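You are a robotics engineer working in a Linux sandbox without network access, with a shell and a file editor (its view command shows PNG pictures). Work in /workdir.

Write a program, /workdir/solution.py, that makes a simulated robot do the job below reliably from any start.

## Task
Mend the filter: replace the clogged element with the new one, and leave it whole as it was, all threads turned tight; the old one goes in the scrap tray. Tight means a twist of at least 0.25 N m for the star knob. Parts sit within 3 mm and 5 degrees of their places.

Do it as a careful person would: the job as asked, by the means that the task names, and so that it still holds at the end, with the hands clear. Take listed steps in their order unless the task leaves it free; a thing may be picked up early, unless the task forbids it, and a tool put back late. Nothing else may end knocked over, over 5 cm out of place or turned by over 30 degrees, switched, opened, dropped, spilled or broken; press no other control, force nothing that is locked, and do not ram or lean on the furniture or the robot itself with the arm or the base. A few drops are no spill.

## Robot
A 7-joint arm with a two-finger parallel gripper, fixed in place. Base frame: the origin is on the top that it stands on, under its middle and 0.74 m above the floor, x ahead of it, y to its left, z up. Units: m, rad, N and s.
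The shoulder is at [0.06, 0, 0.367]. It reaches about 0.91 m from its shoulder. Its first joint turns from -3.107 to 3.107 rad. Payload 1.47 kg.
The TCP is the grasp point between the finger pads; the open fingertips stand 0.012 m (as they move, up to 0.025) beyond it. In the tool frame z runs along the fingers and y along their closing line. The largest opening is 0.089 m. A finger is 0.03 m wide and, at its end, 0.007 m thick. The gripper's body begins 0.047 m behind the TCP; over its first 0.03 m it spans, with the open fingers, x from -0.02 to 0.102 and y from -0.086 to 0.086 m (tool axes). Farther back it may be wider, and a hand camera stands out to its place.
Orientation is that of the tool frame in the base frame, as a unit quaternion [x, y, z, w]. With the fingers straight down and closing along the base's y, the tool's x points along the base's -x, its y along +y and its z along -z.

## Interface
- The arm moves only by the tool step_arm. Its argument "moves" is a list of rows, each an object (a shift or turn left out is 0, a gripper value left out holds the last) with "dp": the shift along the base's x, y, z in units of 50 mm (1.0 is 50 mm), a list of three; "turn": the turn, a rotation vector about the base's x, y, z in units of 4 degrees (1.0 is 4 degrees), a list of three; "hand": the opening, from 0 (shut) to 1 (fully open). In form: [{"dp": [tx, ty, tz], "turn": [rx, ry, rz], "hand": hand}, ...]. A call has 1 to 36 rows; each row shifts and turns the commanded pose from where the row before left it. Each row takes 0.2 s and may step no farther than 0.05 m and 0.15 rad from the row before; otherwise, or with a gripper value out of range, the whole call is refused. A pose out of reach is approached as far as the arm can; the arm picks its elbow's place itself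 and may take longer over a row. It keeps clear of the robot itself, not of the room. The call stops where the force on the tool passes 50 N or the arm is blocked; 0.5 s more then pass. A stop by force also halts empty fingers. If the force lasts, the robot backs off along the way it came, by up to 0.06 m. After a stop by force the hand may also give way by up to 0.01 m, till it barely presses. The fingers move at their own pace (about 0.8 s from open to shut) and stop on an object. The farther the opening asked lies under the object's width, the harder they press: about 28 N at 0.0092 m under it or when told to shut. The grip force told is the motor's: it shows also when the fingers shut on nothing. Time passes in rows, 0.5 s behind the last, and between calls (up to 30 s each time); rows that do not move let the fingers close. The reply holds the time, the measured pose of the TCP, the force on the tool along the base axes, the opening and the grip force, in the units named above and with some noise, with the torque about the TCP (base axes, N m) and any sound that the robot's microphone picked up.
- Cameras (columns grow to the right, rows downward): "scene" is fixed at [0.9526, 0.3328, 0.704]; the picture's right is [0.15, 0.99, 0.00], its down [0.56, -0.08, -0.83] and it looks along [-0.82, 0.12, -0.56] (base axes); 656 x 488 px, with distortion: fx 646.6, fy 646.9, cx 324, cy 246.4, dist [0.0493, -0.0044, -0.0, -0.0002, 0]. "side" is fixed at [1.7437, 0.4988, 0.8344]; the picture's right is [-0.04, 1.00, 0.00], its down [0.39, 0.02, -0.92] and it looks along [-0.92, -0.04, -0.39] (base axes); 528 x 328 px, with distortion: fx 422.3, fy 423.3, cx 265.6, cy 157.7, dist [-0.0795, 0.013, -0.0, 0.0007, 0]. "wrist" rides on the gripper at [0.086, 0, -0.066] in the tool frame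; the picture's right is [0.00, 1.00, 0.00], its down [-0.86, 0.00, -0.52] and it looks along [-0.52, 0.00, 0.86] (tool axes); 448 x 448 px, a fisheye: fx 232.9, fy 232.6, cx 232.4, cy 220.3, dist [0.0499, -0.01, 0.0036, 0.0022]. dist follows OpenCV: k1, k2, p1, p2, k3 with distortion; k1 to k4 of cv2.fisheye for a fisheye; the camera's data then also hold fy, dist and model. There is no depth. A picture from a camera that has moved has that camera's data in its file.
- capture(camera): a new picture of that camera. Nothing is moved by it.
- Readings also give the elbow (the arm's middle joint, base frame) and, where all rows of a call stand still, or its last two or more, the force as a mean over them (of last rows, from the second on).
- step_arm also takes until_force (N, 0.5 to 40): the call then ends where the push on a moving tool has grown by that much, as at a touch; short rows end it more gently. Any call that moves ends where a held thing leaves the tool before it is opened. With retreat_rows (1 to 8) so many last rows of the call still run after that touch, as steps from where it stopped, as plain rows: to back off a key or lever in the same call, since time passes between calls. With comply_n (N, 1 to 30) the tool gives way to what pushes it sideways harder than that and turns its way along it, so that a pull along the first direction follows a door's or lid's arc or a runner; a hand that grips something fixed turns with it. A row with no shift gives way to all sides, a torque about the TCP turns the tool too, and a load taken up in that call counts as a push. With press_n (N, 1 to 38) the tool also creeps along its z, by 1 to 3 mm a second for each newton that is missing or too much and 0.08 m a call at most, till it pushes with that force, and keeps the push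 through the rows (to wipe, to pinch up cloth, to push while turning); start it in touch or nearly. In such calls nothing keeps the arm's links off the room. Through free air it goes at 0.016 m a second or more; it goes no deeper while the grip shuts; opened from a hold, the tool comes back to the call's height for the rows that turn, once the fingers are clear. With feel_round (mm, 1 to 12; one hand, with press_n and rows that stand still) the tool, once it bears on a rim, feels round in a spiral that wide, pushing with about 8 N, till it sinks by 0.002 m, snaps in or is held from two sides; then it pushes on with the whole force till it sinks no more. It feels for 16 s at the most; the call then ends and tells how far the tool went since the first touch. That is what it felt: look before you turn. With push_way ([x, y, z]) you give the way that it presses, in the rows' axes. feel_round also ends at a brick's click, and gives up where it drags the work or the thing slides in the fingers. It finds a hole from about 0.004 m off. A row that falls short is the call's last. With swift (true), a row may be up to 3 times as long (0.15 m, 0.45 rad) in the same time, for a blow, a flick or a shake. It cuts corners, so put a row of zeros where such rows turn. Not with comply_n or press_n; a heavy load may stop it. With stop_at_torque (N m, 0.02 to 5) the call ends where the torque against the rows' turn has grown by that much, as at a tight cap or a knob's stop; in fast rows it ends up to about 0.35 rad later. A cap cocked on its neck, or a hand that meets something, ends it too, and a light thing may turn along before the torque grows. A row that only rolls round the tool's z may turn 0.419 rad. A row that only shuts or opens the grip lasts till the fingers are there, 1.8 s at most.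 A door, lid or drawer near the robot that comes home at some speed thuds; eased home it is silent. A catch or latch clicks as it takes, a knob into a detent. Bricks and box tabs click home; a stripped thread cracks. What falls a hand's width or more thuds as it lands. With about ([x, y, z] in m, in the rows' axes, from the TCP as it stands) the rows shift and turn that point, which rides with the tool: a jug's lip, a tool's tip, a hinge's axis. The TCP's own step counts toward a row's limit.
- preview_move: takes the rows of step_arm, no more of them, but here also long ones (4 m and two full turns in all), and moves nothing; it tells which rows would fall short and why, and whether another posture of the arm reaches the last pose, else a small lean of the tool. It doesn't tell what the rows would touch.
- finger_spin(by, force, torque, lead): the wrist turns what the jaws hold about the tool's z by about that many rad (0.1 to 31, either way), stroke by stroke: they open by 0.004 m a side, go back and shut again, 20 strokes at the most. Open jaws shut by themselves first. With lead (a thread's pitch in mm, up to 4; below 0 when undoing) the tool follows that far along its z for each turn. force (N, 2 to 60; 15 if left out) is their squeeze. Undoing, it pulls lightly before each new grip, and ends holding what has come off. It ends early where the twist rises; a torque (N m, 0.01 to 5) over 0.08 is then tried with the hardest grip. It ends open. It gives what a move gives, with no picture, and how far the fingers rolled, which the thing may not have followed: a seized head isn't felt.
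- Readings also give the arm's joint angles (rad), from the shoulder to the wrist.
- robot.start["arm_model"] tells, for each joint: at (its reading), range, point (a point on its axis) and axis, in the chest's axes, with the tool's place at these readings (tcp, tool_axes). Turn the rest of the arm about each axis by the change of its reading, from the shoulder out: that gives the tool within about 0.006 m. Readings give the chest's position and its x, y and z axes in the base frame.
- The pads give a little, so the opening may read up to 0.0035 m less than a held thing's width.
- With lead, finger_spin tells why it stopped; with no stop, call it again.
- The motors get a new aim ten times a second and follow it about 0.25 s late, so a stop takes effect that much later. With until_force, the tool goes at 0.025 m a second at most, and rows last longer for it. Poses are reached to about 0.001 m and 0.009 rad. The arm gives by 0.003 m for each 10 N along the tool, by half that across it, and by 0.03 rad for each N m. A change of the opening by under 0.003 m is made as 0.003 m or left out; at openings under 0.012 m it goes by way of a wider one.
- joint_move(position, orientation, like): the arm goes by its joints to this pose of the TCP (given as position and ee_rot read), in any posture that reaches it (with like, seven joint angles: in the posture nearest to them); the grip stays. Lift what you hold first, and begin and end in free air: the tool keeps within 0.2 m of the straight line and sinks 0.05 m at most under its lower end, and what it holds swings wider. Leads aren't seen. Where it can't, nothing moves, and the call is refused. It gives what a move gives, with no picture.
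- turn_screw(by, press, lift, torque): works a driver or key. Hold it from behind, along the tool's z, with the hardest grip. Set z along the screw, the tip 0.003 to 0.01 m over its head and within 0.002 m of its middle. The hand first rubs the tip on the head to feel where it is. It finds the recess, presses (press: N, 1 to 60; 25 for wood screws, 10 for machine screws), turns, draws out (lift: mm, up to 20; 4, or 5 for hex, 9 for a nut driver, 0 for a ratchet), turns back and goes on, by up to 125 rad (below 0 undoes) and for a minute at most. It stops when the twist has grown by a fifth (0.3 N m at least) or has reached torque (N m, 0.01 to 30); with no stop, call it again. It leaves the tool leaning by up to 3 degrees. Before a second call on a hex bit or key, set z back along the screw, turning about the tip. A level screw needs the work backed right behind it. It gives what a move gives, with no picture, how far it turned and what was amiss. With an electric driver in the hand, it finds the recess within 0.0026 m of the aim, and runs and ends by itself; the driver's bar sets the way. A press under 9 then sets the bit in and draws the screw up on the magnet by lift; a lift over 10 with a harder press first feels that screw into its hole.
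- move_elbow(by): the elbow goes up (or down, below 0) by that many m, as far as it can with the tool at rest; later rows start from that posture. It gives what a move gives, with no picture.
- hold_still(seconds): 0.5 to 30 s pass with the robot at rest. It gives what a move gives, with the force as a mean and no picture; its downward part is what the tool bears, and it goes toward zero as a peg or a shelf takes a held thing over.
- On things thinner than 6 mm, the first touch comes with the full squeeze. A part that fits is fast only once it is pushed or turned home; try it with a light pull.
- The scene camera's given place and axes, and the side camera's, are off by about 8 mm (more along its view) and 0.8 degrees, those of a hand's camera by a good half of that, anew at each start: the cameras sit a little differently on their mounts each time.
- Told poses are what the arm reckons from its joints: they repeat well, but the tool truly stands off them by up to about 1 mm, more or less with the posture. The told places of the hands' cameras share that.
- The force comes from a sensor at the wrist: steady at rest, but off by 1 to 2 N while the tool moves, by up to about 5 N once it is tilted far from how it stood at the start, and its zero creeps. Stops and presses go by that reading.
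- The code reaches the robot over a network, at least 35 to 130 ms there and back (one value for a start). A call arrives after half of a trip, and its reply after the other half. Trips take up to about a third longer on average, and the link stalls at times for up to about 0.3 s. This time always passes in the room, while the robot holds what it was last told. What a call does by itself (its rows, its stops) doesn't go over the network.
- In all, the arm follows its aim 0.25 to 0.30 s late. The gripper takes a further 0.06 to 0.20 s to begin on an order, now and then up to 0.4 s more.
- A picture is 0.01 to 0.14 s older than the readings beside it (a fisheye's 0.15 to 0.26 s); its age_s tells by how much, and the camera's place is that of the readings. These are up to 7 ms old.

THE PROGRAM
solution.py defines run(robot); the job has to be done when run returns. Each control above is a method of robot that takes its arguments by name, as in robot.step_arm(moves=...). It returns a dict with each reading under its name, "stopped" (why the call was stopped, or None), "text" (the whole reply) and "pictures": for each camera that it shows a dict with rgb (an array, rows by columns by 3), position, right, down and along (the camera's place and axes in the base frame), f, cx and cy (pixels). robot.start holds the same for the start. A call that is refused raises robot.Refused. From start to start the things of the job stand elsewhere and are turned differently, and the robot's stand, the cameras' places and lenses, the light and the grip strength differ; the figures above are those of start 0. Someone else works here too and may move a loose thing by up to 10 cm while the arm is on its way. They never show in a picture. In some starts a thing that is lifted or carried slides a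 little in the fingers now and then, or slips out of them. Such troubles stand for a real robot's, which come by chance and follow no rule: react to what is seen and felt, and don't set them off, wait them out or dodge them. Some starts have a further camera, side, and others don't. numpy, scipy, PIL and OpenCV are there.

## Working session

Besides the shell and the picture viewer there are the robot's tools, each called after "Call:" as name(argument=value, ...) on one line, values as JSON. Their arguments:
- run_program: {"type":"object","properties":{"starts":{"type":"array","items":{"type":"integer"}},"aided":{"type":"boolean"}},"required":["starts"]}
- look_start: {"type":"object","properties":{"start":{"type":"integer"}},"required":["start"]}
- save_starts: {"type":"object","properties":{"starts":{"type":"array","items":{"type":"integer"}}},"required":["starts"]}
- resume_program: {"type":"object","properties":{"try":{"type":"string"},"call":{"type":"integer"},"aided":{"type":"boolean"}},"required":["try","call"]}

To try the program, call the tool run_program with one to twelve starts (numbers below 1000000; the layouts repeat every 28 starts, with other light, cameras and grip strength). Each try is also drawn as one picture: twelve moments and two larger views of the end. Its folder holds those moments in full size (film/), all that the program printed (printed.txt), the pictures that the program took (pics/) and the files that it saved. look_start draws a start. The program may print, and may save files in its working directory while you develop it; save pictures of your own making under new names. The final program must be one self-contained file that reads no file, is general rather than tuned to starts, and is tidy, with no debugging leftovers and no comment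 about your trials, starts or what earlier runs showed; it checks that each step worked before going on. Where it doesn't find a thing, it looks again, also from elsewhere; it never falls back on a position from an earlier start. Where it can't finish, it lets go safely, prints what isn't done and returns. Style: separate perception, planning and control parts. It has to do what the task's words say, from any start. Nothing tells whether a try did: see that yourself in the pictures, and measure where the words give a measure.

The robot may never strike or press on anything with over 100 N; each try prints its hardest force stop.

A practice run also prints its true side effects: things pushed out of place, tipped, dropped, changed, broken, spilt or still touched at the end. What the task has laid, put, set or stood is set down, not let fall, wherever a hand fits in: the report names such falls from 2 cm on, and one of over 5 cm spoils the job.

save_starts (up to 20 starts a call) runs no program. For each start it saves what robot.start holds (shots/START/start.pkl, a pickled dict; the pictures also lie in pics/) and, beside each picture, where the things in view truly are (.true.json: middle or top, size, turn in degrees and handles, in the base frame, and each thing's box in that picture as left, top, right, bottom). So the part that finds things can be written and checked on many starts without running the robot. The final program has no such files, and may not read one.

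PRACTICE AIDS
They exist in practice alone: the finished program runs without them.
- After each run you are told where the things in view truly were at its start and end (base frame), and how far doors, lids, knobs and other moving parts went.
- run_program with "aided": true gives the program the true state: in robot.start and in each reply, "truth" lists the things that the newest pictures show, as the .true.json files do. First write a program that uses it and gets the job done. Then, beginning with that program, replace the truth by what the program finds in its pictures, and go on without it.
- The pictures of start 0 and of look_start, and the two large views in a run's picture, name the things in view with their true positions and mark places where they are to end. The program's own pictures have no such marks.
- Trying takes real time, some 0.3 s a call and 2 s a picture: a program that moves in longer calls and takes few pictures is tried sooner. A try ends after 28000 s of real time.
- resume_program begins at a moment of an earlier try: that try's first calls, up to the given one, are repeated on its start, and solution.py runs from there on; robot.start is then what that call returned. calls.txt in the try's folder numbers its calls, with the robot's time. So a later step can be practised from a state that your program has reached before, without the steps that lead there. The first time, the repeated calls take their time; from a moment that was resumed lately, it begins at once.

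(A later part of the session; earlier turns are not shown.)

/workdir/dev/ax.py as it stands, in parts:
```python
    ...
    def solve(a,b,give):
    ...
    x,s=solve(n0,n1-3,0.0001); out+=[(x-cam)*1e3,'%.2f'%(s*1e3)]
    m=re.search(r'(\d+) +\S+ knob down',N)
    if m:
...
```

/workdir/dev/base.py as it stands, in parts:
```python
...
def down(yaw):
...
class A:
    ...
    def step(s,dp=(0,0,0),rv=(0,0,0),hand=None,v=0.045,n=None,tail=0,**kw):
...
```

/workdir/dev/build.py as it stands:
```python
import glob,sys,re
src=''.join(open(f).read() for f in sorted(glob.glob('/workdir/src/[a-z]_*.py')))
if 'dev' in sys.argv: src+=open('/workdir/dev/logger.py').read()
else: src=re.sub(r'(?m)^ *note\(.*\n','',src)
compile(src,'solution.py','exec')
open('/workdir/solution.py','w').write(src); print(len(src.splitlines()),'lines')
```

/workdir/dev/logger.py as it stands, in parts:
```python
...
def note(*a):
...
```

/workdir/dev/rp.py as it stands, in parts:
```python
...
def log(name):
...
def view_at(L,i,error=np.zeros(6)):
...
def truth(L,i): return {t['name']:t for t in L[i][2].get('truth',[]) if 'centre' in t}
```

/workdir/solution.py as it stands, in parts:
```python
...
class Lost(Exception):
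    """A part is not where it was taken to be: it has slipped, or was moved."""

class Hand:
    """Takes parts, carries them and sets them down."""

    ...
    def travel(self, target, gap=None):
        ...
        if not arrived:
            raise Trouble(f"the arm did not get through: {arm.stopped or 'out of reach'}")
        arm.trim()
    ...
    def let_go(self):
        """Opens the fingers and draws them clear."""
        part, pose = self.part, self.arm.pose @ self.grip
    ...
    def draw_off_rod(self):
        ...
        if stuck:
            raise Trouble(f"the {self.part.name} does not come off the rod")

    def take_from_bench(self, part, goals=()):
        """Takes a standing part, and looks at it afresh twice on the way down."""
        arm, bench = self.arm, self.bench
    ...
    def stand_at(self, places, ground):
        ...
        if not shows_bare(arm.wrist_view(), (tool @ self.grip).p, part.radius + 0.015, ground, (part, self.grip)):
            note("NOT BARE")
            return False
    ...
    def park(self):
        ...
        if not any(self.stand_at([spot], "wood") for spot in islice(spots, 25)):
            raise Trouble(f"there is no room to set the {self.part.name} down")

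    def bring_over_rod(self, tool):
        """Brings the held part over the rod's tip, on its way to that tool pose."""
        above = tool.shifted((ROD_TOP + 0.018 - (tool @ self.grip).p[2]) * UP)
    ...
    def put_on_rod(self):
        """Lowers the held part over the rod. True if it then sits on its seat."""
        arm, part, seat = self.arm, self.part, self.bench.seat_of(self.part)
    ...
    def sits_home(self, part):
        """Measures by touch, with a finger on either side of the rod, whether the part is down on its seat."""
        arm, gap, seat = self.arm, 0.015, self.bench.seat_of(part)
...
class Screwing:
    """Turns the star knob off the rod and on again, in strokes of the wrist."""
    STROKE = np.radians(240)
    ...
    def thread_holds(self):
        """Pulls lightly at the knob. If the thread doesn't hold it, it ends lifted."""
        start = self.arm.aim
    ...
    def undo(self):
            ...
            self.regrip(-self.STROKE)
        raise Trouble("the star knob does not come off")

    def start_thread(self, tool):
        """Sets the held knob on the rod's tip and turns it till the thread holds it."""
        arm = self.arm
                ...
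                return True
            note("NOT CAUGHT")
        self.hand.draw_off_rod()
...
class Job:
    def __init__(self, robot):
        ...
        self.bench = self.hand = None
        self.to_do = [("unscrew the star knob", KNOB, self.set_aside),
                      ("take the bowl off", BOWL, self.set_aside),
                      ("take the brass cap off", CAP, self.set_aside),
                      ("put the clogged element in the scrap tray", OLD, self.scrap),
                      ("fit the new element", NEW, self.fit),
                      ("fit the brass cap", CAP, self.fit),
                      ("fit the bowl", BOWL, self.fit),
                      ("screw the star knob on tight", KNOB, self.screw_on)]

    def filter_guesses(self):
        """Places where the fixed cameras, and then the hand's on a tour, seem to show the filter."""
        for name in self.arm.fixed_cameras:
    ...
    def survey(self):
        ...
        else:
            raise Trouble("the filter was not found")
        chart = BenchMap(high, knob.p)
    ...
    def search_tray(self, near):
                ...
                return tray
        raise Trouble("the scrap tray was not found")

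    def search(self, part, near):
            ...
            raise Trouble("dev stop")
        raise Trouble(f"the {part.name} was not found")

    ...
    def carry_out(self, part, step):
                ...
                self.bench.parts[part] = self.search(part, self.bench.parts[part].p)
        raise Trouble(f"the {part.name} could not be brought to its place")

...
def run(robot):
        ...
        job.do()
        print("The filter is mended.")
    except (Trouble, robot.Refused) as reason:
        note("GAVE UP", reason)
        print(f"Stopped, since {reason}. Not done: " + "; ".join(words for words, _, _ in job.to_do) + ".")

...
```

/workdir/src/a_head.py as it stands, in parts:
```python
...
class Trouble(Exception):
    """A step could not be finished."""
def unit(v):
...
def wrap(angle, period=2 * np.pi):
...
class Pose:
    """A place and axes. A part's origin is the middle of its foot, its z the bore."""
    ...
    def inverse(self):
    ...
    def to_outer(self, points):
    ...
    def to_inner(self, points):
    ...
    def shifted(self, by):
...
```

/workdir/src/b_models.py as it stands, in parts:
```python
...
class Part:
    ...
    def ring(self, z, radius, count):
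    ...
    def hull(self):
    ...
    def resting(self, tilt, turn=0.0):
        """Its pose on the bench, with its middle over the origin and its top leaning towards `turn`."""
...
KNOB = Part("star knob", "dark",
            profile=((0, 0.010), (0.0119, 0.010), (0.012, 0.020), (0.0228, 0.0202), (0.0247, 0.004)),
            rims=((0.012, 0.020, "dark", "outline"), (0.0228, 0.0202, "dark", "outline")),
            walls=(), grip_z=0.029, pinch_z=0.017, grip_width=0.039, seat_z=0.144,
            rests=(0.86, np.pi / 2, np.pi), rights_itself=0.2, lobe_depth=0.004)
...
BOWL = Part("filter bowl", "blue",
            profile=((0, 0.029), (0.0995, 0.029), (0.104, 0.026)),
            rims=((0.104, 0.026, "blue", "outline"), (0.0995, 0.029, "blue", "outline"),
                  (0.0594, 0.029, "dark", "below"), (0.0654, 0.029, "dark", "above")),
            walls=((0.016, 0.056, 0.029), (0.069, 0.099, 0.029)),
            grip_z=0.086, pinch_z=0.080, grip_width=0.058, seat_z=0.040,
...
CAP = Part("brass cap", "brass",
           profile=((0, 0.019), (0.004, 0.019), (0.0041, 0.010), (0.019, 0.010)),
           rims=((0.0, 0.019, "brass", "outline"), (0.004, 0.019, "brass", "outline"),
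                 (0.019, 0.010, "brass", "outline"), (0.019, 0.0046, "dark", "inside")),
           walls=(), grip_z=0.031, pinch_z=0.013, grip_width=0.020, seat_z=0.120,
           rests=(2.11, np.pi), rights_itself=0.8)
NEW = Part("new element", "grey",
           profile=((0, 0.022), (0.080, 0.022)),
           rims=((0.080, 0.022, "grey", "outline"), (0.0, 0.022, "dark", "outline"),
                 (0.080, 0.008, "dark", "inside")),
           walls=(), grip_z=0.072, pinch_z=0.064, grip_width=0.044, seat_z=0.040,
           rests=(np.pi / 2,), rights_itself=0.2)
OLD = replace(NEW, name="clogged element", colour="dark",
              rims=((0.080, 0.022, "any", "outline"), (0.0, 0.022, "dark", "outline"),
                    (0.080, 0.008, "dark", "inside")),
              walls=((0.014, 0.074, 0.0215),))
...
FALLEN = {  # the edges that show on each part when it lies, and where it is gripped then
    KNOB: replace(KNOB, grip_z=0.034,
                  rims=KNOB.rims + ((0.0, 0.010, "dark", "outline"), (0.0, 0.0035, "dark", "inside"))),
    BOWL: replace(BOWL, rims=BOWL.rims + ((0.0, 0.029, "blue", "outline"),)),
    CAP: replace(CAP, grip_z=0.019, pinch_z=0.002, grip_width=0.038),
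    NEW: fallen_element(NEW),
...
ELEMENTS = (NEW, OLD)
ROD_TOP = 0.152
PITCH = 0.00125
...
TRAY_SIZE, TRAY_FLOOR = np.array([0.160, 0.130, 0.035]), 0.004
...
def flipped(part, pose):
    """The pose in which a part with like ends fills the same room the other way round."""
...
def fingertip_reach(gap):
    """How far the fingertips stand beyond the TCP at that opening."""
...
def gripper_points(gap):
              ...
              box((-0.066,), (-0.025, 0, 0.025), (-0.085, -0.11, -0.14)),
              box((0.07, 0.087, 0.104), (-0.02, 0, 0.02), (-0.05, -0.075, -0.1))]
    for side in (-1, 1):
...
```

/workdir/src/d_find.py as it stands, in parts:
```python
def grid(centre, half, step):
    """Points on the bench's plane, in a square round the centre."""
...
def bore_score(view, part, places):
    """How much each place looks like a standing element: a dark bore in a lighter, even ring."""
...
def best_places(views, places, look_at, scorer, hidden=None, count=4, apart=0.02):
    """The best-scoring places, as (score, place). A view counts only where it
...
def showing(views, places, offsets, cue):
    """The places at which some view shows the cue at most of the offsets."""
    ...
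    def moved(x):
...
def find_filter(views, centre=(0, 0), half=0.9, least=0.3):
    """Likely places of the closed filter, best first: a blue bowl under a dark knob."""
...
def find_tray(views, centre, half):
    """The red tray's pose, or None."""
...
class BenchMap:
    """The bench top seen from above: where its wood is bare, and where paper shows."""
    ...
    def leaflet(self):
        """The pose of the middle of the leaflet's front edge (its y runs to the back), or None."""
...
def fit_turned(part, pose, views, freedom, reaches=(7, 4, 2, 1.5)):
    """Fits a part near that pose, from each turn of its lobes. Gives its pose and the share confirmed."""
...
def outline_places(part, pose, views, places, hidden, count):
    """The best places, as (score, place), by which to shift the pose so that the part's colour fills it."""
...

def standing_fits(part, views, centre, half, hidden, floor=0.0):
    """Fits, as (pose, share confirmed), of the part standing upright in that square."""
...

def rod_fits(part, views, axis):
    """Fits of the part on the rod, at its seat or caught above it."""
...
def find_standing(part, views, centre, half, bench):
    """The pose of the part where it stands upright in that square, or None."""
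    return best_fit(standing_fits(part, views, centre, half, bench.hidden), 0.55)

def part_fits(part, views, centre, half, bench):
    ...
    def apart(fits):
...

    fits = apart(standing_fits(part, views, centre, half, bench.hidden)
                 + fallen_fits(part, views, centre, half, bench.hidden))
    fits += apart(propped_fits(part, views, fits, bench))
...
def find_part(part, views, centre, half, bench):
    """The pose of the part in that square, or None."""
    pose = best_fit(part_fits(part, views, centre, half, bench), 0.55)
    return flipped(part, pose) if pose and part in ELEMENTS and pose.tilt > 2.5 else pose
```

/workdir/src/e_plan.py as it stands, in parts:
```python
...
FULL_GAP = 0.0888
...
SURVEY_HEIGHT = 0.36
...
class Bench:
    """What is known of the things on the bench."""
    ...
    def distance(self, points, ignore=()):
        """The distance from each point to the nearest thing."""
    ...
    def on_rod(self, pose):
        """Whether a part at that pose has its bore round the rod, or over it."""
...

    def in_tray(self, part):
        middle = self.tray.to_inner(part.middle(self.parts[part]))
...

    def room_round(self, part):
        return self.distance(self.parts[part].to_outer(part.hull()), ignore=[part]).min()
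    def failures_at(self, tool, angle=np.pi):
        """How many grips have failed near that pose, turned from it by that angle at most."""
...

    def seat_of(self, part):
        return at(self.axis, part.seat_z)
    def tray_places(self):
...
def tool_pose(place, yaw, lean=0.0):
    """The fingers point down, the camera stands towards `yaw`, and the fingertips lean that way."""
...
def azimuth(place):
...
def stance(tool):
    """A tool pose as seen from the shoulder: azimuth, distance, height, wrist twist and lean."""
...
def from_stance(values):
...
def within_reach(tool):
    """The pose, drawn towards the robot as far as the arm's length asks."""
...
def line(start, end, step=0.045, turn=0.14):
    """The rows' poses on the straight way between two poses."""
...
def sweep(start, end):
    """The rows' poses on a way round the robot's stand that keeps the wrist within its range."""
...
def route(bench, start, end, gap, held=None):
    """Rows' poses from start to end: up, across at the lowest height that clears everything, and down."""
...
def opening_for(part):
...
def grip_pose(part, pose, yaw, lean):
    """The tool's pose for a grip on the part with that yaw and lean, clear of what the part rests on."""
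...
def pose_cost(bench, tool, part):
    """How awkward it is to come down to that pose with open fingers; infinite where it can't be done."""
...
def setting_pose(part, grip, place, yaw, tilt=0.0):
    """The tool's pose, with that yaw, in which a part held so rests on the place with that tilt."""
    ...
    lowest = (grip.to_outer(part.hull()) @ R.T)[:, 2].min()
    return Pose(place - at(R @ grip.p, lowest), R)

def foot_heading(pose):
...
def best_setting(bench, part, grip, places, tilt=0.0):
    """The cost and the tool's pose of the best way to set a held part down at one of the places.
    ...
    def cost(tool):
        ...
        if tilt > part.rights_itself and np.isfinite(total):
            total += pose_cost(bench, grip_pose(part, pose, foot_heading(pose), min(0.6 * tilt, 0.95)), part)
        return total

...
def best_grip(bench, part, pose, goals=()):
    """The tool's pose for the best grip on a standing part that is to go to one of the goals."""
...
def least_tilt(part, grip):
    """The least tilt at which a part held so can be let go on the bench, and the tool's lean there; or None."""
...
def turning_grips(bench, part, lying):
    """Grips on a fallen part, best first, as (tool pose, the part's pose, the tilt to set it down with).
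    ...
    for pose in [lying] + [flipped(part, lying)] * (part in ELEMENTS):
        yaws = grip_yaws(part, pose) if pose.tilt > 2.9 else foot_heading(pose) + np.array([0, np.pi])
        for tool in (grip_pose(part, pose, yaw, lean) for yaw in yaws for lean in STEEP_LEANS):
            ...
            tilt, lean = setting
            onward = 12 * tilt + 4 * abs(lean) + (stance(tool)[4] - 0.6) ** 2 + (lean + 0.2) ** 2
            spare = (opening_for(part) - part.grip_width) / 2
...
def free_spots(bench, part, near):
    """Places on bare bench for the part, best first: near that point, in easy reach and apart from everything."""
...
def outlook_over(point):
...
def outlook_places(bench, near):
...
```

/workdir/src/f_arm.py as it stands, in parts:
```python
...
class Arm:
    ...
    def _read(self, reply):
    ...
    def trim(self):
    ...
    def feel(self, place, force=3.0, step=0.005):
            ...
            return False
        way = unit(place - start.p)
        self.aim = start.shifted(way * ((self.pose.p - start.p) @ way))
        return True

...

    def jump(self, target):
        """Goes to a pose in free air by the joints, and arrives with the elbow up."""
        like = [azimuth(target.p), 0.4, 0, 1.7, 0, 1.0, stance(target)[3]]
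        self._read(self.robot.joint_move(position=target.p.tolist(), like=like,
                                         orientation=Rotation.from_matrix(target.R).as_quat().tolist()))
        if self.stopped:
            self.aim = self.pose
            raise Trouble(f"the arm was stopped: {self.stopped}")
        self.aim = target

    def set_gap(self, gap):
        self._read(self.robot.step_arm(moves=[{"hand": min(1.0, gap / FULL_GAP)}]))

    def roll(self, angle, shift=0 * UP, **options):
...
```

```bash
cd /workdir && cat > dev/ed.py <<'E'
def edit(p,*pairs):
    s=open(p).read()
    for a,b in pairs:
        assert s.count(a)==1,(p,a,s.count(a))
        s=s.replace(a,b)
    open(p,'w').write(s)
def between(p,a,b,new):
    s=open(p).read(); i=s.index(a); j=s.index(b,i) if b else len(s)
    open(p,'w').write(s[:i]+new+s[j:])
E
python3 - <<'E'
exec(open('/workdir/dev/ed.py').read())
edit('src/b_models.py',("(-0.05, -0.075, -0.1))]","(-0.047, -0.075, -0.1))]"))
p='src/d_find.py'
between(p,'def standing_fits','def rod_fits','''def standing_fits(part, views, centre, half, bench):
    """Fits, as (pose, share confirmed), of the part standing upright in that square."""
    if part in ELEMENTS:
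        places = showing(views, grid(centre, half, 0.002), [part.height * UP], "dark")
        found = best_places(views, places, part.height * UP, lambda v, p: bore_score(v, part, p), bench.hidden)
    else:
        body = part.ring(0.8 * part.height, 0.4 * part.radius, 5)
        places = showing(views, grid(centre, half, 0.003), body, part.colour)
        found = outline_places(part, Pose(np.zeros(3)), views, places, bench.hidden, 4)
    places = [place for _, place in found] + [centre]
    return [fit_turned(part, Pose(bench.ground(place)), views, ON_BENCH) for place in places]


def fallen_fits(part, views, centre, half, bench):
    """Fits of the part lying on the bench in that square."""
    body = part.ring(part.radius, 0.4 * part.radius, 5)
    places = showing(views, grid(centre, half, 0.15 * part.radius), body, part.colour)
    fits = []
    for tilt in part.rests:
        level, found = tilt == np.pi / 2, []
        for turn in np.arange(1 if tilt == np.pi else 8 if level else 16) * np.pi / 8:
            best = outline_places(part, part.resting(tilt, turn), views, places, bench.hidden, 2)
            found += [(score, turn, place) for score, place in best]
        for _, turn, place in sorted(found, key=lambda item: -item[0])[:3]:
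            for way in (turn, turn + np.pi) if level else (turn,):
                pose = part.resting(tilt, way).shifted(bench.ground(place))
                fits.append(fit_turned(FALLEN[part], pose, views, np.vstack([ON_BENCH, [0, 0, 0, *0.3 * pose.axis]])))
    return fits


''')
edit(p,("standing_fits(part, views, centre, half, bench.hidden), 0.55","standing_fits(part, views, centre, half, bench), 0.55"),
('''apart(standing_fits(part, views, centre, half, bench.hidden)
                 + fallen_fits(part, views, centre, half, bench.hidden))''','''apart(standing_fits(part, views, centre, half, bench) + fallen_fits(part, views, centre, half, bench))'''),
("    return flipped(part, pose) if pose and part in ELEMENTS and pose.tilt > 2.5 else pose\n",'''    return flipped(part, pose) if pose and part in ELEMENTS and pose.tilt > 2.5 else pose


def axis_from_grips(grips, guess):
    """The rod's axis from grips on the knob, given as (tool pose, force). While the thread holds
    the knob, the middle of the fingers lies over the rod along their closing line."""
    ways = np.array([tool.R[:2, 1] for tool, _ in grips])
    offsets = [tool.R[:2, 1] @ (tool.p + 0.0001 * force - guess)[:2] for tool, force in grips]
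    return guess + at(np.linalg.solve(ways.T @ ways + 0.2 * np.eye(2), ways.T @ offsets), 0)
'''))
p='src/e_plan.py'
between(p,'    def in_tray(','    def room_round','''    def ground(self, place):
        """The point of the bench top, or of the tray's floor, under that place."""
        over_tray = self.tray is not None and (np.abs(self.tray.to_inner(place)[:2]) < TRAY_SIZE[:2] / 2).all()
        return at(place, TRAY_FLOOR if over_tray else 0.0)

    def in_tray(self, part):
        middle = part.middle(self.parts[part])
        return self.ground(middle)[2] > 0 and middle[2] < part.height / 2 + 0.012

    def stands(self, part):
        """Whether the part stands upright on the bench or in the tray."""
        pose = self.parts[part]
        return pose.tilt < 0.1 and abs(pose.p[2] - self.ground(pose.p)[2]) < 0.004

''')
edit(p,("    return Pose(place - at(R @ grip.p, lowest), R)","    return Pose(place - at(R @ part.middle(grip), lowest), R)"),
('''            total += pose_cost(bench, grip_pose(part, pose, foot_heading(pose), min(0.6 * tilt, 0.95)), part)
''','''            if bench.distance(pose.to_outer(part.hull())).min() < 0.02:
                return np.inf
            total += pose_cost(bench, grip_pose(part, pose, foot_heading(pose), min(0.6 * tilt, 0.95)), part)
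'''),
("if pose.tilt > 2.9 else foot","if abs(pose.axis[2]) > 0.97 else foot"),
("(stance(tool)[4] - 0.6) ** 2 + (lean + 0.2) ** 2","stance(tool)[4] ** 2 + lean ** 2"))
p='src/f_arm.py'
edit(p,('''        way = unit(place - start.p)
        self.aim = start.shifted(way * ((self.pose.p - start.p) @ way))
''','''        if "row's line" in (self.stopped or ""):
            way = unit(place - start.p)
            self.aim = start.shifted(way * ((self.pose.p - start.p) @ way))
'''))
between(p,'    def jump(','    def set_gap','''    def jump(self, target):
        """Goes to a pose in free air, by the joints where it can, so that it arrives with the elbow up."""
        like = [azimuth(target.p), 0.4, 0, 1.7, 0, 1.0, stance(target)[3]]
        try:
            self._read(self.robot.joint_move(position=target.p.tolist(), like=like,
                                             orientation=Rotation.from_matrix(target.R).as_quat().tolist()))
            self.aim = self.pose if self.stopped else target
        except self.robot.Refused:
            self.follow(sweep(self.aim, target), still=2)
        if self.stopped:
            raise Trouble(f"the arm was stopped: {self.stopped}")

''')
E
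cat > src/g_job.py <<'E'


class Lost(Exception):
    """A part is not where it was taken to be: it has slipped, or was moved."""


class Hand:
    """Takes parts, carries them and sets them down."""

    def __init__(self, arm, bench):
        self.arm, self.bench = arm, bench
        self.part = None  # what is held
        self.grip = None  # its pose in the tool frame

    def way_to(self, target, gap=None):
        held = None if self.part is None else (self.part, self.grip)
        return route(self.bench, self.arm.aim, target, gap or self.arm.gap, held)

    def can_come_down_to(self, tool, gap=None):
        with suppress(Trouble):
            return self.arm.can_follow(self.way_to(tool.shifted(0.10 * UP), gap) + [tool])
        return False

    def travel(self, target, gap=None):
        arm = self.arm
        arrived = arm.follow(self.way_to(target, gap), gap=gap, still=2)
        self.check_hold()
        if not arrived:
            raise Trouble(f"the arm did not get through: {arm.stopped or 'out of reach'}")
        arm.trim()

    def check_hold(self):
        if self.part is not None and self.arm.gap < self.part.grip_width - 0.005:
            self.arm.set_gap(0)
            if self.arm.gap < 0.004:
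                self.bench.parts[self.part] = Pose(at(self.arm.pose.p, 0))
                note("SLIPPED", self.part.name, self.arm.pose.p)
                self.part = None
                raise Lost

    def grasp(self, part, pose, tool):
        """Feels its way down to the tool pose and shuts the fingers on the part, taken to be at that pose."""
        arm = self.arm
        if not arm.feel(tool.p, 4):
            arm.set_gap(0)
            if abs(arm.gap - part.grip_width) < 0.005:
                grip = arm.pose.inverse() @ pose
                centred = grip.shifted(-grip.to_outer(part.pinch_z * UP) * [0, 1, 0])
                self.part, self.grip = part, centred
                self.bench.parts.pop(part, None)
                return
            note("MISSED", part.name, arm.gap)
            arm.set_gap(opening_for(part))
        note("NO GRIP", part.name, (arm.pose.p - tool.p) * 1e3)
        self.bench.failed_grips.append(tool)
        raise Lost

    def let_go(self):
        """Opens the fingers and draws them clear."""
        part, pose = self.part, self.arm.pose @ self.grip
        self.arm.set_gap(opening_for(part))
        self.part, self.bench.parts[part] = None, pose
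        top = pose.to_outer(part.hull())[:, 2].max()
        self.arm.lift(max(top + 0.045 - self.arm.aim.p[2], 0.02), still=2)

    def take_from_rod(self, part, goals=()):
        pose = self.bench.parts[part]
        tool = best_grip(self.bench, part, pose, goals)
        self.travel(Pose(at(tool.p, max(ROD_TOP, pose.p[2] + part.height) + 0.05), tool.R), opening_for(part))
        self.grasp(part, pose, tool)
        self.draw_off_rod()

    def rise_over_rod(self, tool):
        """The shift from that pose to where the held part clears the rod, even if it has slid."""
        return (ROD_TOP + self.part.slide + 0.008 - (tool @ self.grip).p[2]) * UP

    def draw_off_rod(self):
        arm = self.arm
        stuck = arm.feel(arm.aim.p + self.rise_over_rod(arm.aim), 12)
        self.check_hold()
        if stuck:
            raise Trouble(f"the {self.part.name} does not come off the rod")

    def take_from_bench(self, part, goals=()):
        """Takes a standing part, and looks at it afresh twice on the way down."""
        arm, bench = self.arm, self.bench
        for rise, half in ((0.10, 0.04), (0.045, 0.012)):
            tool = best_grip(bench, part, bench.parts[part], goals)
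            self.travel(tool.shifted(rise * UP), opening_for(part))
            pose = find_standing(part, [arm.wrist_view()], bench.parts[part].p, half, bench)
            note("look", part.name, pose and (pose.p - bench.parts[part].p) * 1e3, np.degrees(stance(tool)[3:]))
            if pose is None and bench.failures_at(tool) < 2:
                bench.failed_grips.append(tool)
                raise Lost
            bench.parts[part] = pose or bench.parts[part]
        _, _, _, twist, lean = stance(tool)
        tool = grip_pose(part, bench.parts[part], azimuth(tool.p) - twist, lean)
        arm.move(tool.shifted(0.035 * UP))
        self.grasp(part, bench.parts[part], tool)

    def turn_up(self, part):
        """Takes a part that has fallen and sets it down on bare bench, as near upright as one grip allows."""
        lying = self.bench.parts[part]
        part = FALLEN[part] if lying.tilt > 0.5 else part
        for tool, pose, tilt in turning_grips(self.bench, part, lying)[:20]:
            if self.can_come_down_to(tool, opening_for(part)):
                note("TURN", part.name, np.degrees([pose.tilt, tilt]), np.degrees(stance(tool)[3:]), stance(tool)[1])
                self.travel(tool.shifted(0.10 * UP), opening_for(part))
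                self.grasp(part, pose, tool)
                return self.park(tilt)
        raise Trouble(f"the hand finds no way to pick up the fallen {part.name}")

    def set_down(self, places, ground, tilt=0.0):
        """Sets the held part down at one of the places. False, with the part still held, if none will do."""
        arm, part = self.arm, self.part
        cost, tool = best_setting(self.bench, part, self.grip, places, tilt)
        if not np.isfinite(cost) or not self.can_come_down_to(tool):
            return False
        self.travel(tool.shifted(0.10 * UP))
        place = at(part.middle(tool @ self.grip), places[0][2])
        if not shows_bare(arm.wrist_view(), place, part.radius + 0.015, ground, (part, self.grip)):
            note("NOT BARE")
            return False
        arm.move(tool.shifted((part.slide + 0.01) * UP))
        self.check_hold()
        height = arm.lower(tool.p)
        note("stand", part.name, height, np.degrees(stance(tool)[3:]))
        self.check_hold()
        if height is None or height > part.slide + 0.003:
            return False
        self.grip = arm.pose.inverse() @ (tool @ self.grip)
        self.let_go()
        return True

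    def park(self, tilt=0.0):
        """Sets the held part down on bare bench."""
        spots = free_spots(self.bench, self.part, self.bench.axis)
        if not any(self.set_down([spot], "wood", tilt) for spot in islice(spots, 40)):
            raise Trouble(f"there is no room to set the {self.part.name} down")

    def empty(self):
        """Sets down whatever is held: on bare bench or, failing that, straight below."""
        if self.part is not None:
            pose = self.arm.pose @ self.grip
            if not self.bench.on_rod(pose) or pose.p[2] > ROD_TOP + self.part.slide:
                with suppress(Trouble, Lost):
                    self.park((least_tilt(self.part, self.grip) or (0.0,))[0])
        if self.part is not None:
            self.arm.feel(at(self.arm.aim.p, 0.02))
            self.let_go()

    def bring_over_rod(self, tool):
        """Brings the held part over the rod's tip, on its way to that tool pose."""
        above = tool.shifted(self.rise_over_rod(tool))
        self.travel(above)
        self.arm.move(above)
        self.check_hold()

    def put_on_rod(self):
        """Lowers the held part over the rod. True if it then sits on its seat."""
        arm, part, seat = self.arm, self.part, self.bench.seat_of(self.part)
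        cost, tool = best_setting(self.bench, part, self.grip, [seat])
        if not np.isfinite(cost):
            return False
        self.bring_over_rod(tool)
        height = arm.lower(tool.p, 4)
        note("seat", part.name, height, (arm.pose.p - tool.p) * 1e3, np.degrees(stance(tool)[3:]))
        self.check_hold()
        for _ in range(2):
            if height is not None and height > 0.006:
                arm.feel_for_hole()
                note("FELT", (arm.pose.p - tool.p) * 1e3, arm.stopped)
                self.check_hold()
                arm.move(arm.aim.shifted(0.0015 * UP))
                height = arm.lower(at(arm.aim.p, tool.p[2]), 4)
                self.check_hold()
        if height is None or part.seat_z + height > ROD_TOP - 0.005:
            self.draw_off_rod()
            return False
        self.let_go()
        return self.sits_home(part)

    def sits_home(self, part):
        """Measures by touch, with a finger on either side of the rod, whether the part is down on its seat."""
        arm, gap, seat = self.arm, 0.015, self.bench.seat_of(part)
        top = seat + (part.height + fingertip_reach(gap)) * UP
        above = at(seat, max(top[2] + 0.02, ROD_TOP + 0.045))
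        self.travel(tool_pose(above, azimuth(seat)), gap)
        height = arm.lower(top, 3, 0.005)
        note("probe", part.name, None if height is None else height * 1e3)
        arm.move(Pose(above, arm.aim.R))
        self.bench.parts[part] = Pose(seat + (height or 0.0) * UP)
        return height is not None and abs(height) < 0.002


class Screwing:
    """Turns the star knob off the rod and on again, in strokes of the wrist."""
    STROKE = np.radians(240)
    RISE = PITCH * STROKE / (2 * np.pi) * UP
    MOST_STROKES = 18
    SNUG = 0.15
    TIGHT = 0.6  # asked of the wrist; the knob is tight from 0.25 N m on

    def __init__(self, hand):
        self.hand, self.arm, self.bench = hand, hand.arm, hand.bench

    def thread_holds(self):
        """Pulls lightly at the knob. If the thread doesn't hold it, it ends lifted."""
        start = self.arm.aim
        holds = self.arm.feel(start.p + 0.008 * UP, 5, 0.002)
        self.hand.check_hold()
        if holds:
            self.arm.move(start)
        return holds

    def regrip(self, back=0.0, level=None):
        """Opens, rolls back by that angle to the rod's axis at that level, and shuts again."""
        self.arm.set_gap(0.05)
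        if back:
            self.arm.roll(back, at(self.bench.axis, level) - self.arm.aim.p, still=1)
        self.arm.set_gap(0)
        self.hand.check_hold()

    def undo(self):
        """Ends with the knob in the hand, clear of the rod. The grips on the way measure the rod's axis."""
        arm, hand, knob = self.arm, self.hand, self.bench.parts[KNOB]
        yaw = azimuth(knob.p) - self.STROKE / 2
        tool = grip_pose(KNOB, knob, yaw + wrap(knob.yaw + np.pi / 12 - yaw, np.pi / 6), 0)
        hand.travel(tool.shifted(0.04 * UP), opening_for(KNOB))
        hand.grasp(KNOB, knob, tool)
        grips, first_axis = [], self.bench.axis
        for _ in range(self.MOST_STROKES):
            grips.append((arm.pose, arm.force))
            arm.roll(self.STROKE, self.RISE)
            grips.append((arm.pose, arm.force))
            if not self.thread_holds():
                note("undone", len(grips) // 2, arm.gap, (self.bench.axis - first_axis) * 1e3)
                return hand.draw_off_rod()
            self.bench.shift_axis(axis_from_grips(grips, first_axis))
            self.regrip(-self.STROKE, arm.aim.p[2])
        raise Trouble("the star knob does not come off")

    def start_thread(self, tool):
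        """Sets the held knob on the rod's tip and turns it till the thread holds it."""
        arm = self.arm
        for attempt in range(4):
            self.hand.bring_over_rod(tool)
            height = arm.lower(tool.p, 2.5, 0.012)
            note("knob down", None if height is None else height * 1e3, arm.force)
            self.hand.check_hold()
            if height is None:
                break
            if attempt % 2:
                self.regrip()  # let go for a moment, a cocked knob settles straight
            arm.roll(-self.STROKE, -self.RISE, stop_at_torque=self.SNUG)
            if self.thread_holds():
                return True
            note("NOT CAUGHT")
        self.hand.draw_off_rod()
        return False

    def do_up(self):
        """Screws the held knob on. True if it then is tight and down on the bowl."""
        arm, hand, axis = self.arm, self.hand, self.bench.axis
        tool = setting_pose(KNOB, hand.grip, at(axis, ROD_TOP), azimuth(axis) + self.STROKE / 2)
        if abs(stance(tool)[4]) > 0.04 or not self.start_thread(tool):
            return False
        for stroke in range(1, self.MOST_STROKES):
            self.regrip(self.STROKE, max(ROD_TOP - stroke * self.RISE[2], KNOB.seat_z) + KNOB.grip_z)
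            if not arm.roll(-self.STROKE, -self.RISE, stop_at_torque=self.SNUG):
                break
        note("snug", stroke + 1, arm.stopped, (arm.pose @ hand.grip).p[2])
        tight = any(arm.tighten(self.TIGHT) for _ in range(3))
        note("tight", tight, arm.stopped)
        hand.let_go()
        return tight and hand.sits_home(KNOB)


class Job:
    """The steps in their order. Each tells whether it has worked."""
    MOST_TRIES, MOST_TROUBLES = 12, 2

    def __init__(self, robot):
        self.arm = Arm(robot)
        self.bench = self.hand = None
        self.to_do = [("unscrew the star knob", KNOB, self.set_aside),
                      ("take the bowl off", BOWL, self.set_aside),
                      ("take the brass cap off", CAP, self.set_aside),
                      ("put the clogged element in the scrap tray", OLD, self.scrap),
                      ("fit the new element", NEW, self.fit),
                      ("fit the brass cap", CAP, self.fit),
                      ("fit the bowl", BOWL, self.fit),
                      ("screw the star knob on tight", KNOB, self.screw_on)]

    def filter_guesses(self):
        """Places where the fixed cameras, and then the hand's on a tour, seem to show the filter."""
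        for name in self.arm.fixed_cameras:
            yield from find_filter([self.arm.fixed_view(name)], least=0.45)
        for angle in np.radians([0, 45, 90, -45, -90]):
            self.arm.follow(sweep(self.arm.aim, from_stance([angle, 0.42, SURVEY_HEIGHT, 0, 0])), still=2)
            yield from find_filter([self.arm.wrist_view()])

    def measure_filter(self):
        """Finds the filter and calibrates the hand's camera on it. Gives the knob's pose and views from high above."""
        arm = self.arm
        for guess in self.filter_guesses():
            above = within_reach(tool_pose(at(guess, SURVEY_HEIGHT), azimuth(guess) - 0.75 * np.pi))
            arm.jump(above)
            high = arm.look_round(above.p)
            for place in find_filter(high, guess, 0.12, least=0.22):
                if calibrate(high, place)[2] > 0.45:
                    error, knob, share = calibrate(high + arm.look_round(at(place, 0.21), -1), place)
                    note("calibrated", knob.p, share)
                    if share > 0.5:
                        arm.mount_error = error
                        return knob, high
                    arm.lift(SURVEY_HEIGHT - 0.21)
        raise Trouble("the filter was not found")

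    def survey(self):
        """Maps the bench round the filter, and finds the tray and the new element."""
        knob, views = self.measure_filter()
        chart = BenchMap(views, knob.p)
        self.bench = bench = Bench(at(knob.p, 0), chart, chart.leaflet())
        self.hand = Hand(self.arm, bench)
        bench.parts = {part: Pose(bench.seat_of(part)) for part in (OLD, CAP, BOWL)} | {KNOB: knob}
        bench.tray = find_tray(views, knob.p, 0.5) or self.search_tray(knob.p)
        bench.parts[NEW] = find_standing(NEW, views, knob.p, 0.45, bench) or self.search(NEW, knob.p)
        note("survey", knob.p, bench.tray.p, bench.parts[NEW].p)

    def look_round(self, place):
        self.hand.travel(tool_pose(place, azimuth(place) - 0.75 * np.pi), FULL_GAP)
        return self.arm.look_round(place)

    def search_tray(self, near):
        for place in outlook_places(self.bench, near):
            if tray := find_tray(self.look_round(place), place, 0.4):
                return tray
        raise Trouble("the scrap tray was not found")

    def search(self, part, near):
        """Looks for the part from above that point, then from places round it, and measures it from close by."""
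        for place in outlook_places(self.bench, near):
            pose = find_part(part, self.look_round(place), place, 0.3, self.bench)
            if pose and np.linalg.norm(outlook_over(pose.p) - place) > 0.12:
                pose = find_part(part, self.look_round(outlook_over(pose.p)), pose.p, 0.08, self.bench)
            note("SEARCH", part.name, pose and part.middle(pose), pose and np.degrees(pose.tilt))
            if pose:
                return pose
        raise Trouble(f"the {part.name} was not found")

    def look_for(self, part):
        self.bench.parts[part] = self.search(part, part.middle(self.bench.parts[part]))

    def take(self, part, goals=()):
        if self.bench.on_rod(self.bench.parts[part]):
            if part == KNOB:
                Screwing(self.hand).undo()
            else:
                self.hand.take_from_rod(part, goals)
        elif self.bench.stands(part):
            self.hand.take_from_bench(part, goals)
        else:
            self.hand.turn_up(part)
            raise Lost

    def set_aside(self, part):
        if not self.bench.stands(part) or self.bench.room_round(part) < 0.03:
            self.take(part)
            self.hand.park()
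        return True

    def scrap(self, part):
        bench = self.bench
        if not bench.in_tray(part):
            self.take(part, bench.tray_places())
            if not self.hand.set_down(bench.tray_places(), "red"):
                self.hand.park()
                bench.tray = self.search_tray(bench.tray.p)
                return False
            views = self.look_round(outlook_over(bench.tray.p))
            bench.tray = find_tray(views, bench.tray.p, 0.15) or bench.tray
            bench.parts[part] = find_part(part, views, bench.parts[part].p, 0.1, bench) or bench.parts[part]
            note("in tray", bench.in_tray(part), bench.tray.to_inner(bench.parts[part].p) * 1e3)
        return bench.in_tray(part)

    def fit(self, part):
        self.take(part, [self.bench.seat_of(part)])
        return self.hand.put_on_rod()

    def screw_on(self, part):
        self.take(part, [at(self.bench.axis, ROD_TOP)])
        return Screwing(self.hand).do_up()

    def carry_out(self, part, step):
        """Tries a step till it has worked. Between tries the part is set down and looked for afresh."""
        troubles = 0
        for _ in range(self.MOST_TRIES):
            try:
                with suppress(Lost):
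                    if step(part):
                        return
            except Trouble as trouble:
                note("TROUBLE", trouble)
                troubles += 1
                if troubles > self.MOST_TROUBLES:
                    raise trouble
            self.hand.empty()
            self.look_for(part)
        raise Trouble(f"the {part.name} could not be brought to its place")

    def do(self):
        self.survey()
        while self.to_do:
            self.carry_out(*self.to_do[0][1:])
            self.to_do.pop(0)

    def back_off(self):
        """Sets down what is held and draws the hand clear."""
        if self.hand is not None:
            self.hand.empty()
        self.arm.lift(0.08)


def run(robot):
    job = Job(robot)
    try:
        job.do()
        outcome = "The filter is mended."
    except (Trouble, robot.Refused) as reason:
        note("GAVE UP", reason)
        outcome = f"Stopped, since {reason}. Not done: " + "; ".join(words for words, _, _ in job.to_do) + "."
    with suppress(robot.Refused):
        job.back_off()
    print(outcome)
E
python3 - <<'E'
exec(open('/workdir/dev/ed.py').read())
edit('src/e_plan.py',('''    def seat_of(''','''    def shift_axis(self, axis):
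        """Takes a better measure of the rod's axis, for the parts on the rod too."""
        self.parts = {part: Pose(at(axis, pose.p[2]), pose.R) if self.on_rod(pose) else pose
                      for part, pose in self.parts.items()}
        self.axis = axis

    def seat_of('''))
E
python3 dev/build.py
cat > dev/c7.py <<'E'
# high-view share of the true filter, and of false candidates
exec(open('/workdir/dev/rp.py').read())
import os
for d in sorted(sum((glob.glob('/workdir/runs/'+p) for p in sys.argv[1:]),[])):
    L=log(os.path.basename(d))[:22]
    W=[i for i in range(len(L)) if L[i][0]=='capture' and L[i][1]['camera']=='wrist'][:4]; V=[view_at(L,i) for i in W]
    T={}
    for i in range(len(L)): T.update(truth(L,i))
    c=np.array(T['star knob']['centre'])
    print(d[-3:],*['%.2f%s'%(calibrate(V,p)[2],'*' if np.linalg.norm((p-c)[:2])<.03 else '') for p in find_filter(V,c,0.5,0.15)],end=' | ',flush=True)
E
(OMP_NUM_THREADS=1 python3 dev/c7.py '019*' '020*' '021*' > /tmp/a.txt 2>&1 &  OMP_NUM_THREADS=1 python3 dev/c7.py '022*' '023*' '026*' > /tmp/b.txt 2>&1; wait); cat /tmp/a.txt /tmp/b.txt
```

```text
1577 lines
t56 0.69* 0.25 | t57 0.75* 0.21 0.26 | t58 0.77* 0.20 0.28 | t59 0.79* 0.22 0.29 | t60 0.69* 0.17 0.28 | t61 0.75* 0.31 0.21 | t62 0.77* 0.28 0.19 | t63 0.76* 0.28 | t64 0.76* 0.19 0.24 | t65 0.75* 0.19 0.34 | t66 0.70* 0.19 0.31 | t67 0.79* 0.17 0.20 | t68 0.84* 0.19 0.29 | t69 0.76* 0.17 0.26 | t70 0.75* 0.20 0.25 | t71 0.69* 0.17 | t72 0.76* | t73 0.79* 0.22 0.25 | t74 0.76* 0.31 | t75 0.79* 0.20 0.19 | t76 0.69* 0.19 | t77 0.75* 0.15 0.23 | Traceback (most recent call last):
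  File "/workdir/dev/c7.py", line 10, in <module>
    print(d[-3:],*['%.2f%s'%(calibrate(V,p)[2],'*' if np.linalg.norm((p-c)[:2])<.03 else '') for p in find_filter(V,c,0.5,0.15)],end=' | ',flush=True)
                                                                                                      ~~~~~~~~~~~^^^^^^^^^^^^^^
  File "<string>", line 569, in find_filter
  File "<string>", line 536, in showing
    return _wrapreduction(a, np.maximum, 'max', axis, None, out,
                          keepdims=keepdims, initial=initial, where=where)
    return ufunc.reduce(obj, axis, dtype, out, **passkwargs)
           ~~~~~~~~~~~~^^^^^^^^^^^^^^^^^^^^^^^^^^^^^^^^^^^^^
ValueError: zero-size array to reduction operation maximum which has no identity
106 0.66* 0.26 0.16 | t88 0.76* 0.21 0.30 | t91 0.80* 0.20 0.34 | t92 0.72* 0.18 0.14 | 112 0.74* 0.21 0.16 | 113 0.73* 0.26 0.19 | 114 0.71* 0.14 0.21 | 115 0.81* 0.19 0.27 | 116 0.74* 0.21 | 117 0.76* 0.23 0.24 | 118 0.68* 0.21 0.26 | 119 0.74* 0.20 | 120 0.76* 0.19 0.20 | 121 0.70* 0.18 0.29 | 122 0.72* 0.18 | 123 0.69* 0.16 0.20 | 130 0.76* 0.21 0.31 | 131 0.79* 0.20 0.23 | 132 0.75* 0.19 0.32 | 133 0.75* 0.22 0.23 | 134 0.79* 0.22 0.23 | 135 0.74* 0.18 | 136 0.73* 0.19 | 137 0.71* 0.24 0.15 | 138 0.64* 0.17 0.39 | 139 0.70* 0.33 0.17 | 
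```

```bash
cd /workdir && sed -i 's/calibrate(high, place)\[2\] > 0.45/calibrate(high, place)[2] > 0.5/' src/g_job.py && cat > dev/inject.py <<'E'

import sys as _sys
_CHANCE = 0.4
_PLAN = {}
_follow = Arm.follow
def _inject(arm, poses, gap=None, still=0, **guards):
    f, names, job = _sys._getframe(1), [], None
    while f:
        names.append(f.f_code.co_name)
        if isinstance(f.f_locals.get('self'), Job): job = f.f_locals['self']
        f = f.f_back
    where = 'draw' if 'draw_off_rod' in names else 'travel' if 'travel' in names else None
    if job and job.hand and job.hand.part and where and job.to_do:
        key = len(job.to_do)
        if key not in _PLAN:
            rng = np.random.default_rng(int(abs(job.bench.axis[0]) * 1e7) + key)
            chance = _CHANCE * (1.6 if job.hand.part in (KNOB, BOWL, NEW) else 0.8)
            _PLAN[key] = (('draw' if where == 'draw' and rng.random() < 0.3 else 'travel'), rng.random()) if rng.random() < chance else None
        if _PLAN[key] and _PLAN[key][0] == where:
            poses = list(poses); k = int(_PLAN[key][1] * len(poses) * (0.85 if where == 'travel' else 1)); _PLAN[key] = None
            path = ([arm.aim] + poses)[:k + 3]; rows = arm._rows(path)[:36]; rows[min(k, len(rows) - 1)]['hand'] = 1.0
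            arm._read(arm.robot.step_arm(moves=rows)); arm.aim = arm.pose
            note('INJECT', job.hand.part.name, where, k, len(poses))
            arm.move(arm.aim.shifted(0.03 * UP)); arm.set_gap(0); arm.aim = arm.pose; arm.stopped = 'the held thing left the tool'
            return False
    return _follow(arm, poses, gap, still, **guards)
Arm.follow = _inject
E
cat > dev/n.sh <<'E'
#!/bin/bash
# short view of notes: n.sh RUNGLOB
for d in /workdir/runs/$1; do echo -n "${d##*start}: "; grep -E "INJECT|SLIPPED|SEARCH|TURN|NO GRIP|MISSED|TROUBLE|GAVE|EXC|Error|NOT |FELT|None|REFUSED|tight|in tray False" $d/notes.txt | sed -E 's/^ *([0-9]+) +[0-9.]+ /\1 /; s/(star|filter|brass) //; s/ element//; s/the twist at.*//; s/\[[-0-9. ]+\] ([0-9]+)\.[0-9]+$/t\1/; s/\.00//g' | grep -v SLIPPED.*XX | cut -c1-${2:-70} | tr '\n' '|'; echo; done
E
chmod +x dev/n.sh
python3 dev/build.py dev && cat dev/inject.py >> solution.py
```

```text
1637 lines
```

Call:
run_program(starts=[140,141,142,143,144,145,146,147], aided=true)

```text
start 140: the program ran to its end; ended at 462 s after 222 calls; force stops 0; side effects: none; picture: runs/028_start140/film.png
truly, at the start (base frame, m): new element middle [0.394, 0.638, 0.04], turned 67.0 degrees; filter bowl middle [0.297, 0.552, 0.092], turned 45.0 degrees; star knob middle [0.297, 0.552, 0.156], turned 45.0 degrees; scrap tray top [0.127, 0.41, 0.004], turned 45.0 degrees; scrap tray middle [0.127, 0.41, 0.018], turned 45.0 degrees; coolant filter leaflet middle [0.015, 0.674, 0.133], turned 27.0 degrees
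truly, at the end (base frame, m): new element middle [0.394, 0.638, 0.04], turned 67.0 degrees; brass end cap middle [0.297, 0.552, 0.13], turned 45.0 degrees; filter bowl middle [0.438, 0.452, 0.052], turned -89.0 degrees; star knob middle [0.328, 0.385, 0.012], turned 70.0 degrees; clogged element middle [0.297, 0.552, 0.08], turned 45.0 degrees; scrap tray top [0.127, 0.41, 0.004], turned 45.0 degrees
Stopped, since the hand finds no way to pick up the fallen filter bowl. Not done: take the bowl off; take the brass cap off; put the clogged element in the scrap tray; fit the new element; fit the brass cap; fit the bowl; screw the star knob on tight.

start 141: the program ran to its end; ended at 384 s after 216 calls; force stops 0; side effects: none; picture: runs/028_start141/film.png
truly, at the start (base frame, m): new element middle [0.177, -0.686, 0.04], turned -46.0 degrees; filter bowl middle [0.23, -0.55, 0.092], turned -90.0 degrees; star knob middle [0.23, -0.55, 0.156], turned -90.0 degrees; scrap tray top [0.25, -0.33, 0.004], turned -90.0 degrees
truly, at the end (base frame, m): new element middle [0.23, -0.551, 0.08], turned -39.0 degrees; brass end cap middle [0.23, -0.551, 0.13], turned -89.0 degrees; filter bowl middle [0.097, -0.524, 0.029], turned -165.0 degrees; star knob middle [0.061, -0.59, 0.012], turned 137.0 degrees; clogged element middle [0.266, -0.363, 0.044], turned -77.0 degrees; scrap tray top [0.25, -0.33, 0.004], turned -90.0 degrees
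Stopped, since the hand finds no way to pick up the fallen filter bowl. Not done: fit the bowl; screw the star knob on tight.

start 142: the program ran to its end; ended at 732 s after 373 calls; force stops 0; side effects: none; picture: runs/028_start142/film.png
truly, at the start (base frame, m): new element middle [0.311, -0.602, 0.04], turned 130.0 degrees; filter bowl middle [0.18, -0.6, 0.092], turned -90.0 degrees; star knob middle [0.18, -0.6, 0.156], turned -90.0 degrees; scrap tray top [0.2, -0.38, 0.004], turned -90.0 degrees
truly, at the end (base frame, m): new element middle [0.18, -0.6, 0.08], turned -170.0 degrees; filter bowl middle [0.181, -0.601, 0.092], turned -43.0 degrees; star knob middle [0.18, -0.6, 0.156], turned -67.0 degrees; clogged element middle [0.217, -0.415, 0.044], turned -81.0 degrees; scrap tray top [0.2, -0.38, 0.004], turned -90.0 degrees; scrap tray middle [0.2, -0.38, 0.018], turned -90.0 degrees; coolant filter leaflet middle [0.538, -0.469, 0.133], turned -79.0 degrees
The filter is mended.

start 143: the program ran to its end; ended at 253 s after 139 calls; force stops 0; side effects: none; picture: runs/028_start143/film.png
truly, at the start (base frame, m): new element middle [0.642, -0.103, 0.04], turned -79.0 degrees; filter bowl middle [0.6, 0.08, 0.092], turned 0.0 degrees; star knob middle [0.6, 0.08, 0.156], turned 0.0 degrees; scrap tray top [0.38, 0.1, 0.004], turned 0.0 degrees; coolant filter leaflet middle [0.468, 0.404, 0.133], turned 21.0 degrees
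truly, at the end (base frame, m): new element middle [0.642, -0.103, 0.04], turned -79.0 degrees; brass end cap middle [0.6, 0.08, 0.13], turned 0.0 degrees; filter bowl middle [0.968, -0.128, 0.029], turned 115.0 degrees; star knob middle [0.511, -0.069, 0.012], turned -113.0 degrees; clogged element middle [0.6, 0.08, 0.08], turned 0.0 degrees; scrap tray top [0.38, 0.1, 0.004], turned 0.0 degrees
Stopped, since the hand finds no way to pick up the fallen filter bowl. Not done: take the bowl off; take the brass cap off; put the clogged element in the scrap tray; fit the new element; fit the brass cap; fit the bowl; screw the star knob on tight.

start 144: the program ran to its end; ended at 482 s after 254 calls; force stops 0; side effects: cf bowl on the floor; picture: runs/028_start144/film.png
truly, at the start (base frame, m): new element middle [0.31, -0.637, 0.04], turned -56.0 degrees; filter bowl middle [0.23, -0.6, 0.092], turned -90.0 degrees; star knob middle [0.23, -0.6, 0.156], turned -90.0 degrees; scrap tray top [0.25, -0.38, 0.004], turned -90.0 degrees
truly, at the end (base frame, m): new element middle [0.23, -0.6, 0.08], turned -107.0 degrees; brass end cap middle [0.23, -0.6, 0.13], turned -74.0 degrees; filter bowl middle [-1.208, -0.453, -0.711], turned 87.0 degrees; star knob middle [0.071, -0.53, 0.012], turned 137.0 degrees; clogged element middle [0.265, -0.415, 0.044], turned -79.0 degrees; scrap tray top [0.25, -0.38, 0.004], turned -90.0 degrees; scrap tray middle [0.25, -0.38, 0.018], turned -90.0 degrees
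Stopped, since the filter bowl was not found. Not done: fit the bowl; screw the star knob on tight.

start 145: the program ran to its end; ended at 825 s after 415 calls; force stops 0; side effects: none; picture: runs/028_start145/film.png
truly, at the start (base frame, m): new element middle [0.591, -0.337, 0.04], turned 165.0 degrees; filter bowl middle [0.445, -0.262, 0.092], turned -45.0 degrees; star knob middle [0.445, -0.262, 0.156], turned -45.0 degrees; scrap tray top [0.304, -0.092, 0.004], turned -45.0 degrees; coolant filter leaflet middle [0.607, 0.014, 0.133], turned -41.0 degrees; scrap tray middle [0.304, -0.092, 0.018], turned -45.0 degrees
truly, at the end (base frame, m): new element middle [0.446, -0.261, 0.08], turned 155.0 degrees; filter bowl middle [0.446, -0.262, 0.092], turned -40.0 degrees; star knob middle [0.445, -0.262, 0.156], turned -81.0 degrees; clogged element middle [0.337, -0.104, 0.044], turned -32.0 degrees; scrap tray top [0.304, -0.092, 0.004], turned -45.0 degrees; scrap tray middle [0.304, -0.092, 0.018], turned -45.0 degrees; coolant filter leaflet middle [0.609, 0.017, 0.133], turned -40.0 degrees
The filter is mended.

start 146: the program ran to its end; ended at 749 s after 368 calls; force stops 0; side effects: none; picture: runs/028_start146/film.png
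truly, at the start (base frame, m): new element middle [0.192, 0.39, 0.04], turned 25.0 degrees; filter bowl middle [0.226, 0.481, 0.092], turned 45.0 degrees; star knob middle [0.226, 0.481, 0.156], turned 45.0 degrees; scrap tray top [0.057, 0.339, 0.004], turned 45.0 degrees
truly, at the end (base frame, m): new element middle [0.227, 0.481, 0.08], turned 34.0 degrees; filter bowl middle [0.226, 0.48, 0.092], turned 45.0 degrees; star knob middle [0.226, 0.481, 0.156], turned -68.0 degrees; clogged element middle [0.069, 0.377, 0.044], turned 63.0 degrees; scrap tray top [0.057, 0.339, 0.004], turned 45.0 degrees; scrap tray middle [0.057, 0.339, 0.018], turned 45.0 degrees; coolant filter leaflet middle [0.003, 0.714, 0.133], turned 39.0 degrees
The filter is mended.

start 147: the program ran to its end; ended at 235 s after 117 calls; force stops 0; side effects: none; picture: runs/028_start147/film.png
truly, at the start (base frame, m): new element middle [0.738, -0.303, 0.04], turned 78.0 degrees; filter bowl middle [0.552, -0.297, 0.092], turned -45.0 degrees; star knob middle [0.552, -0.297, 0.156], turned -45.0 degrees; scrap tray top [0.41, -0.127, 0.004], turned -45.0 degrees; scrap tray middle [0.41, -0.127, 0.018], turned -45.0 degrees
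truly, at the end (base frame, m): new element middle [0.738, -0.303, 0.04], turned 78.0 degrees; filter bowl middle [0.552, -0.297, 0.092], turned -45.0 degrees; star knob middle [0.536, -0.31, 0.156], turned -58.0 degrees; scrap tray top [0.41, -0.127, 0.004], turned -45.0 degrees; scrap tray middle [0.41, -0.127, 0.018], turned -45.0 degrees
Stopped, since the star knob was not found. Not done: unscrew the star knob; take the bowl off; take the brass cap off; put the clogged element in the scrap tray; fit the new element; fit the brass cap; fit the bowl; screw the star knob on tight.
```

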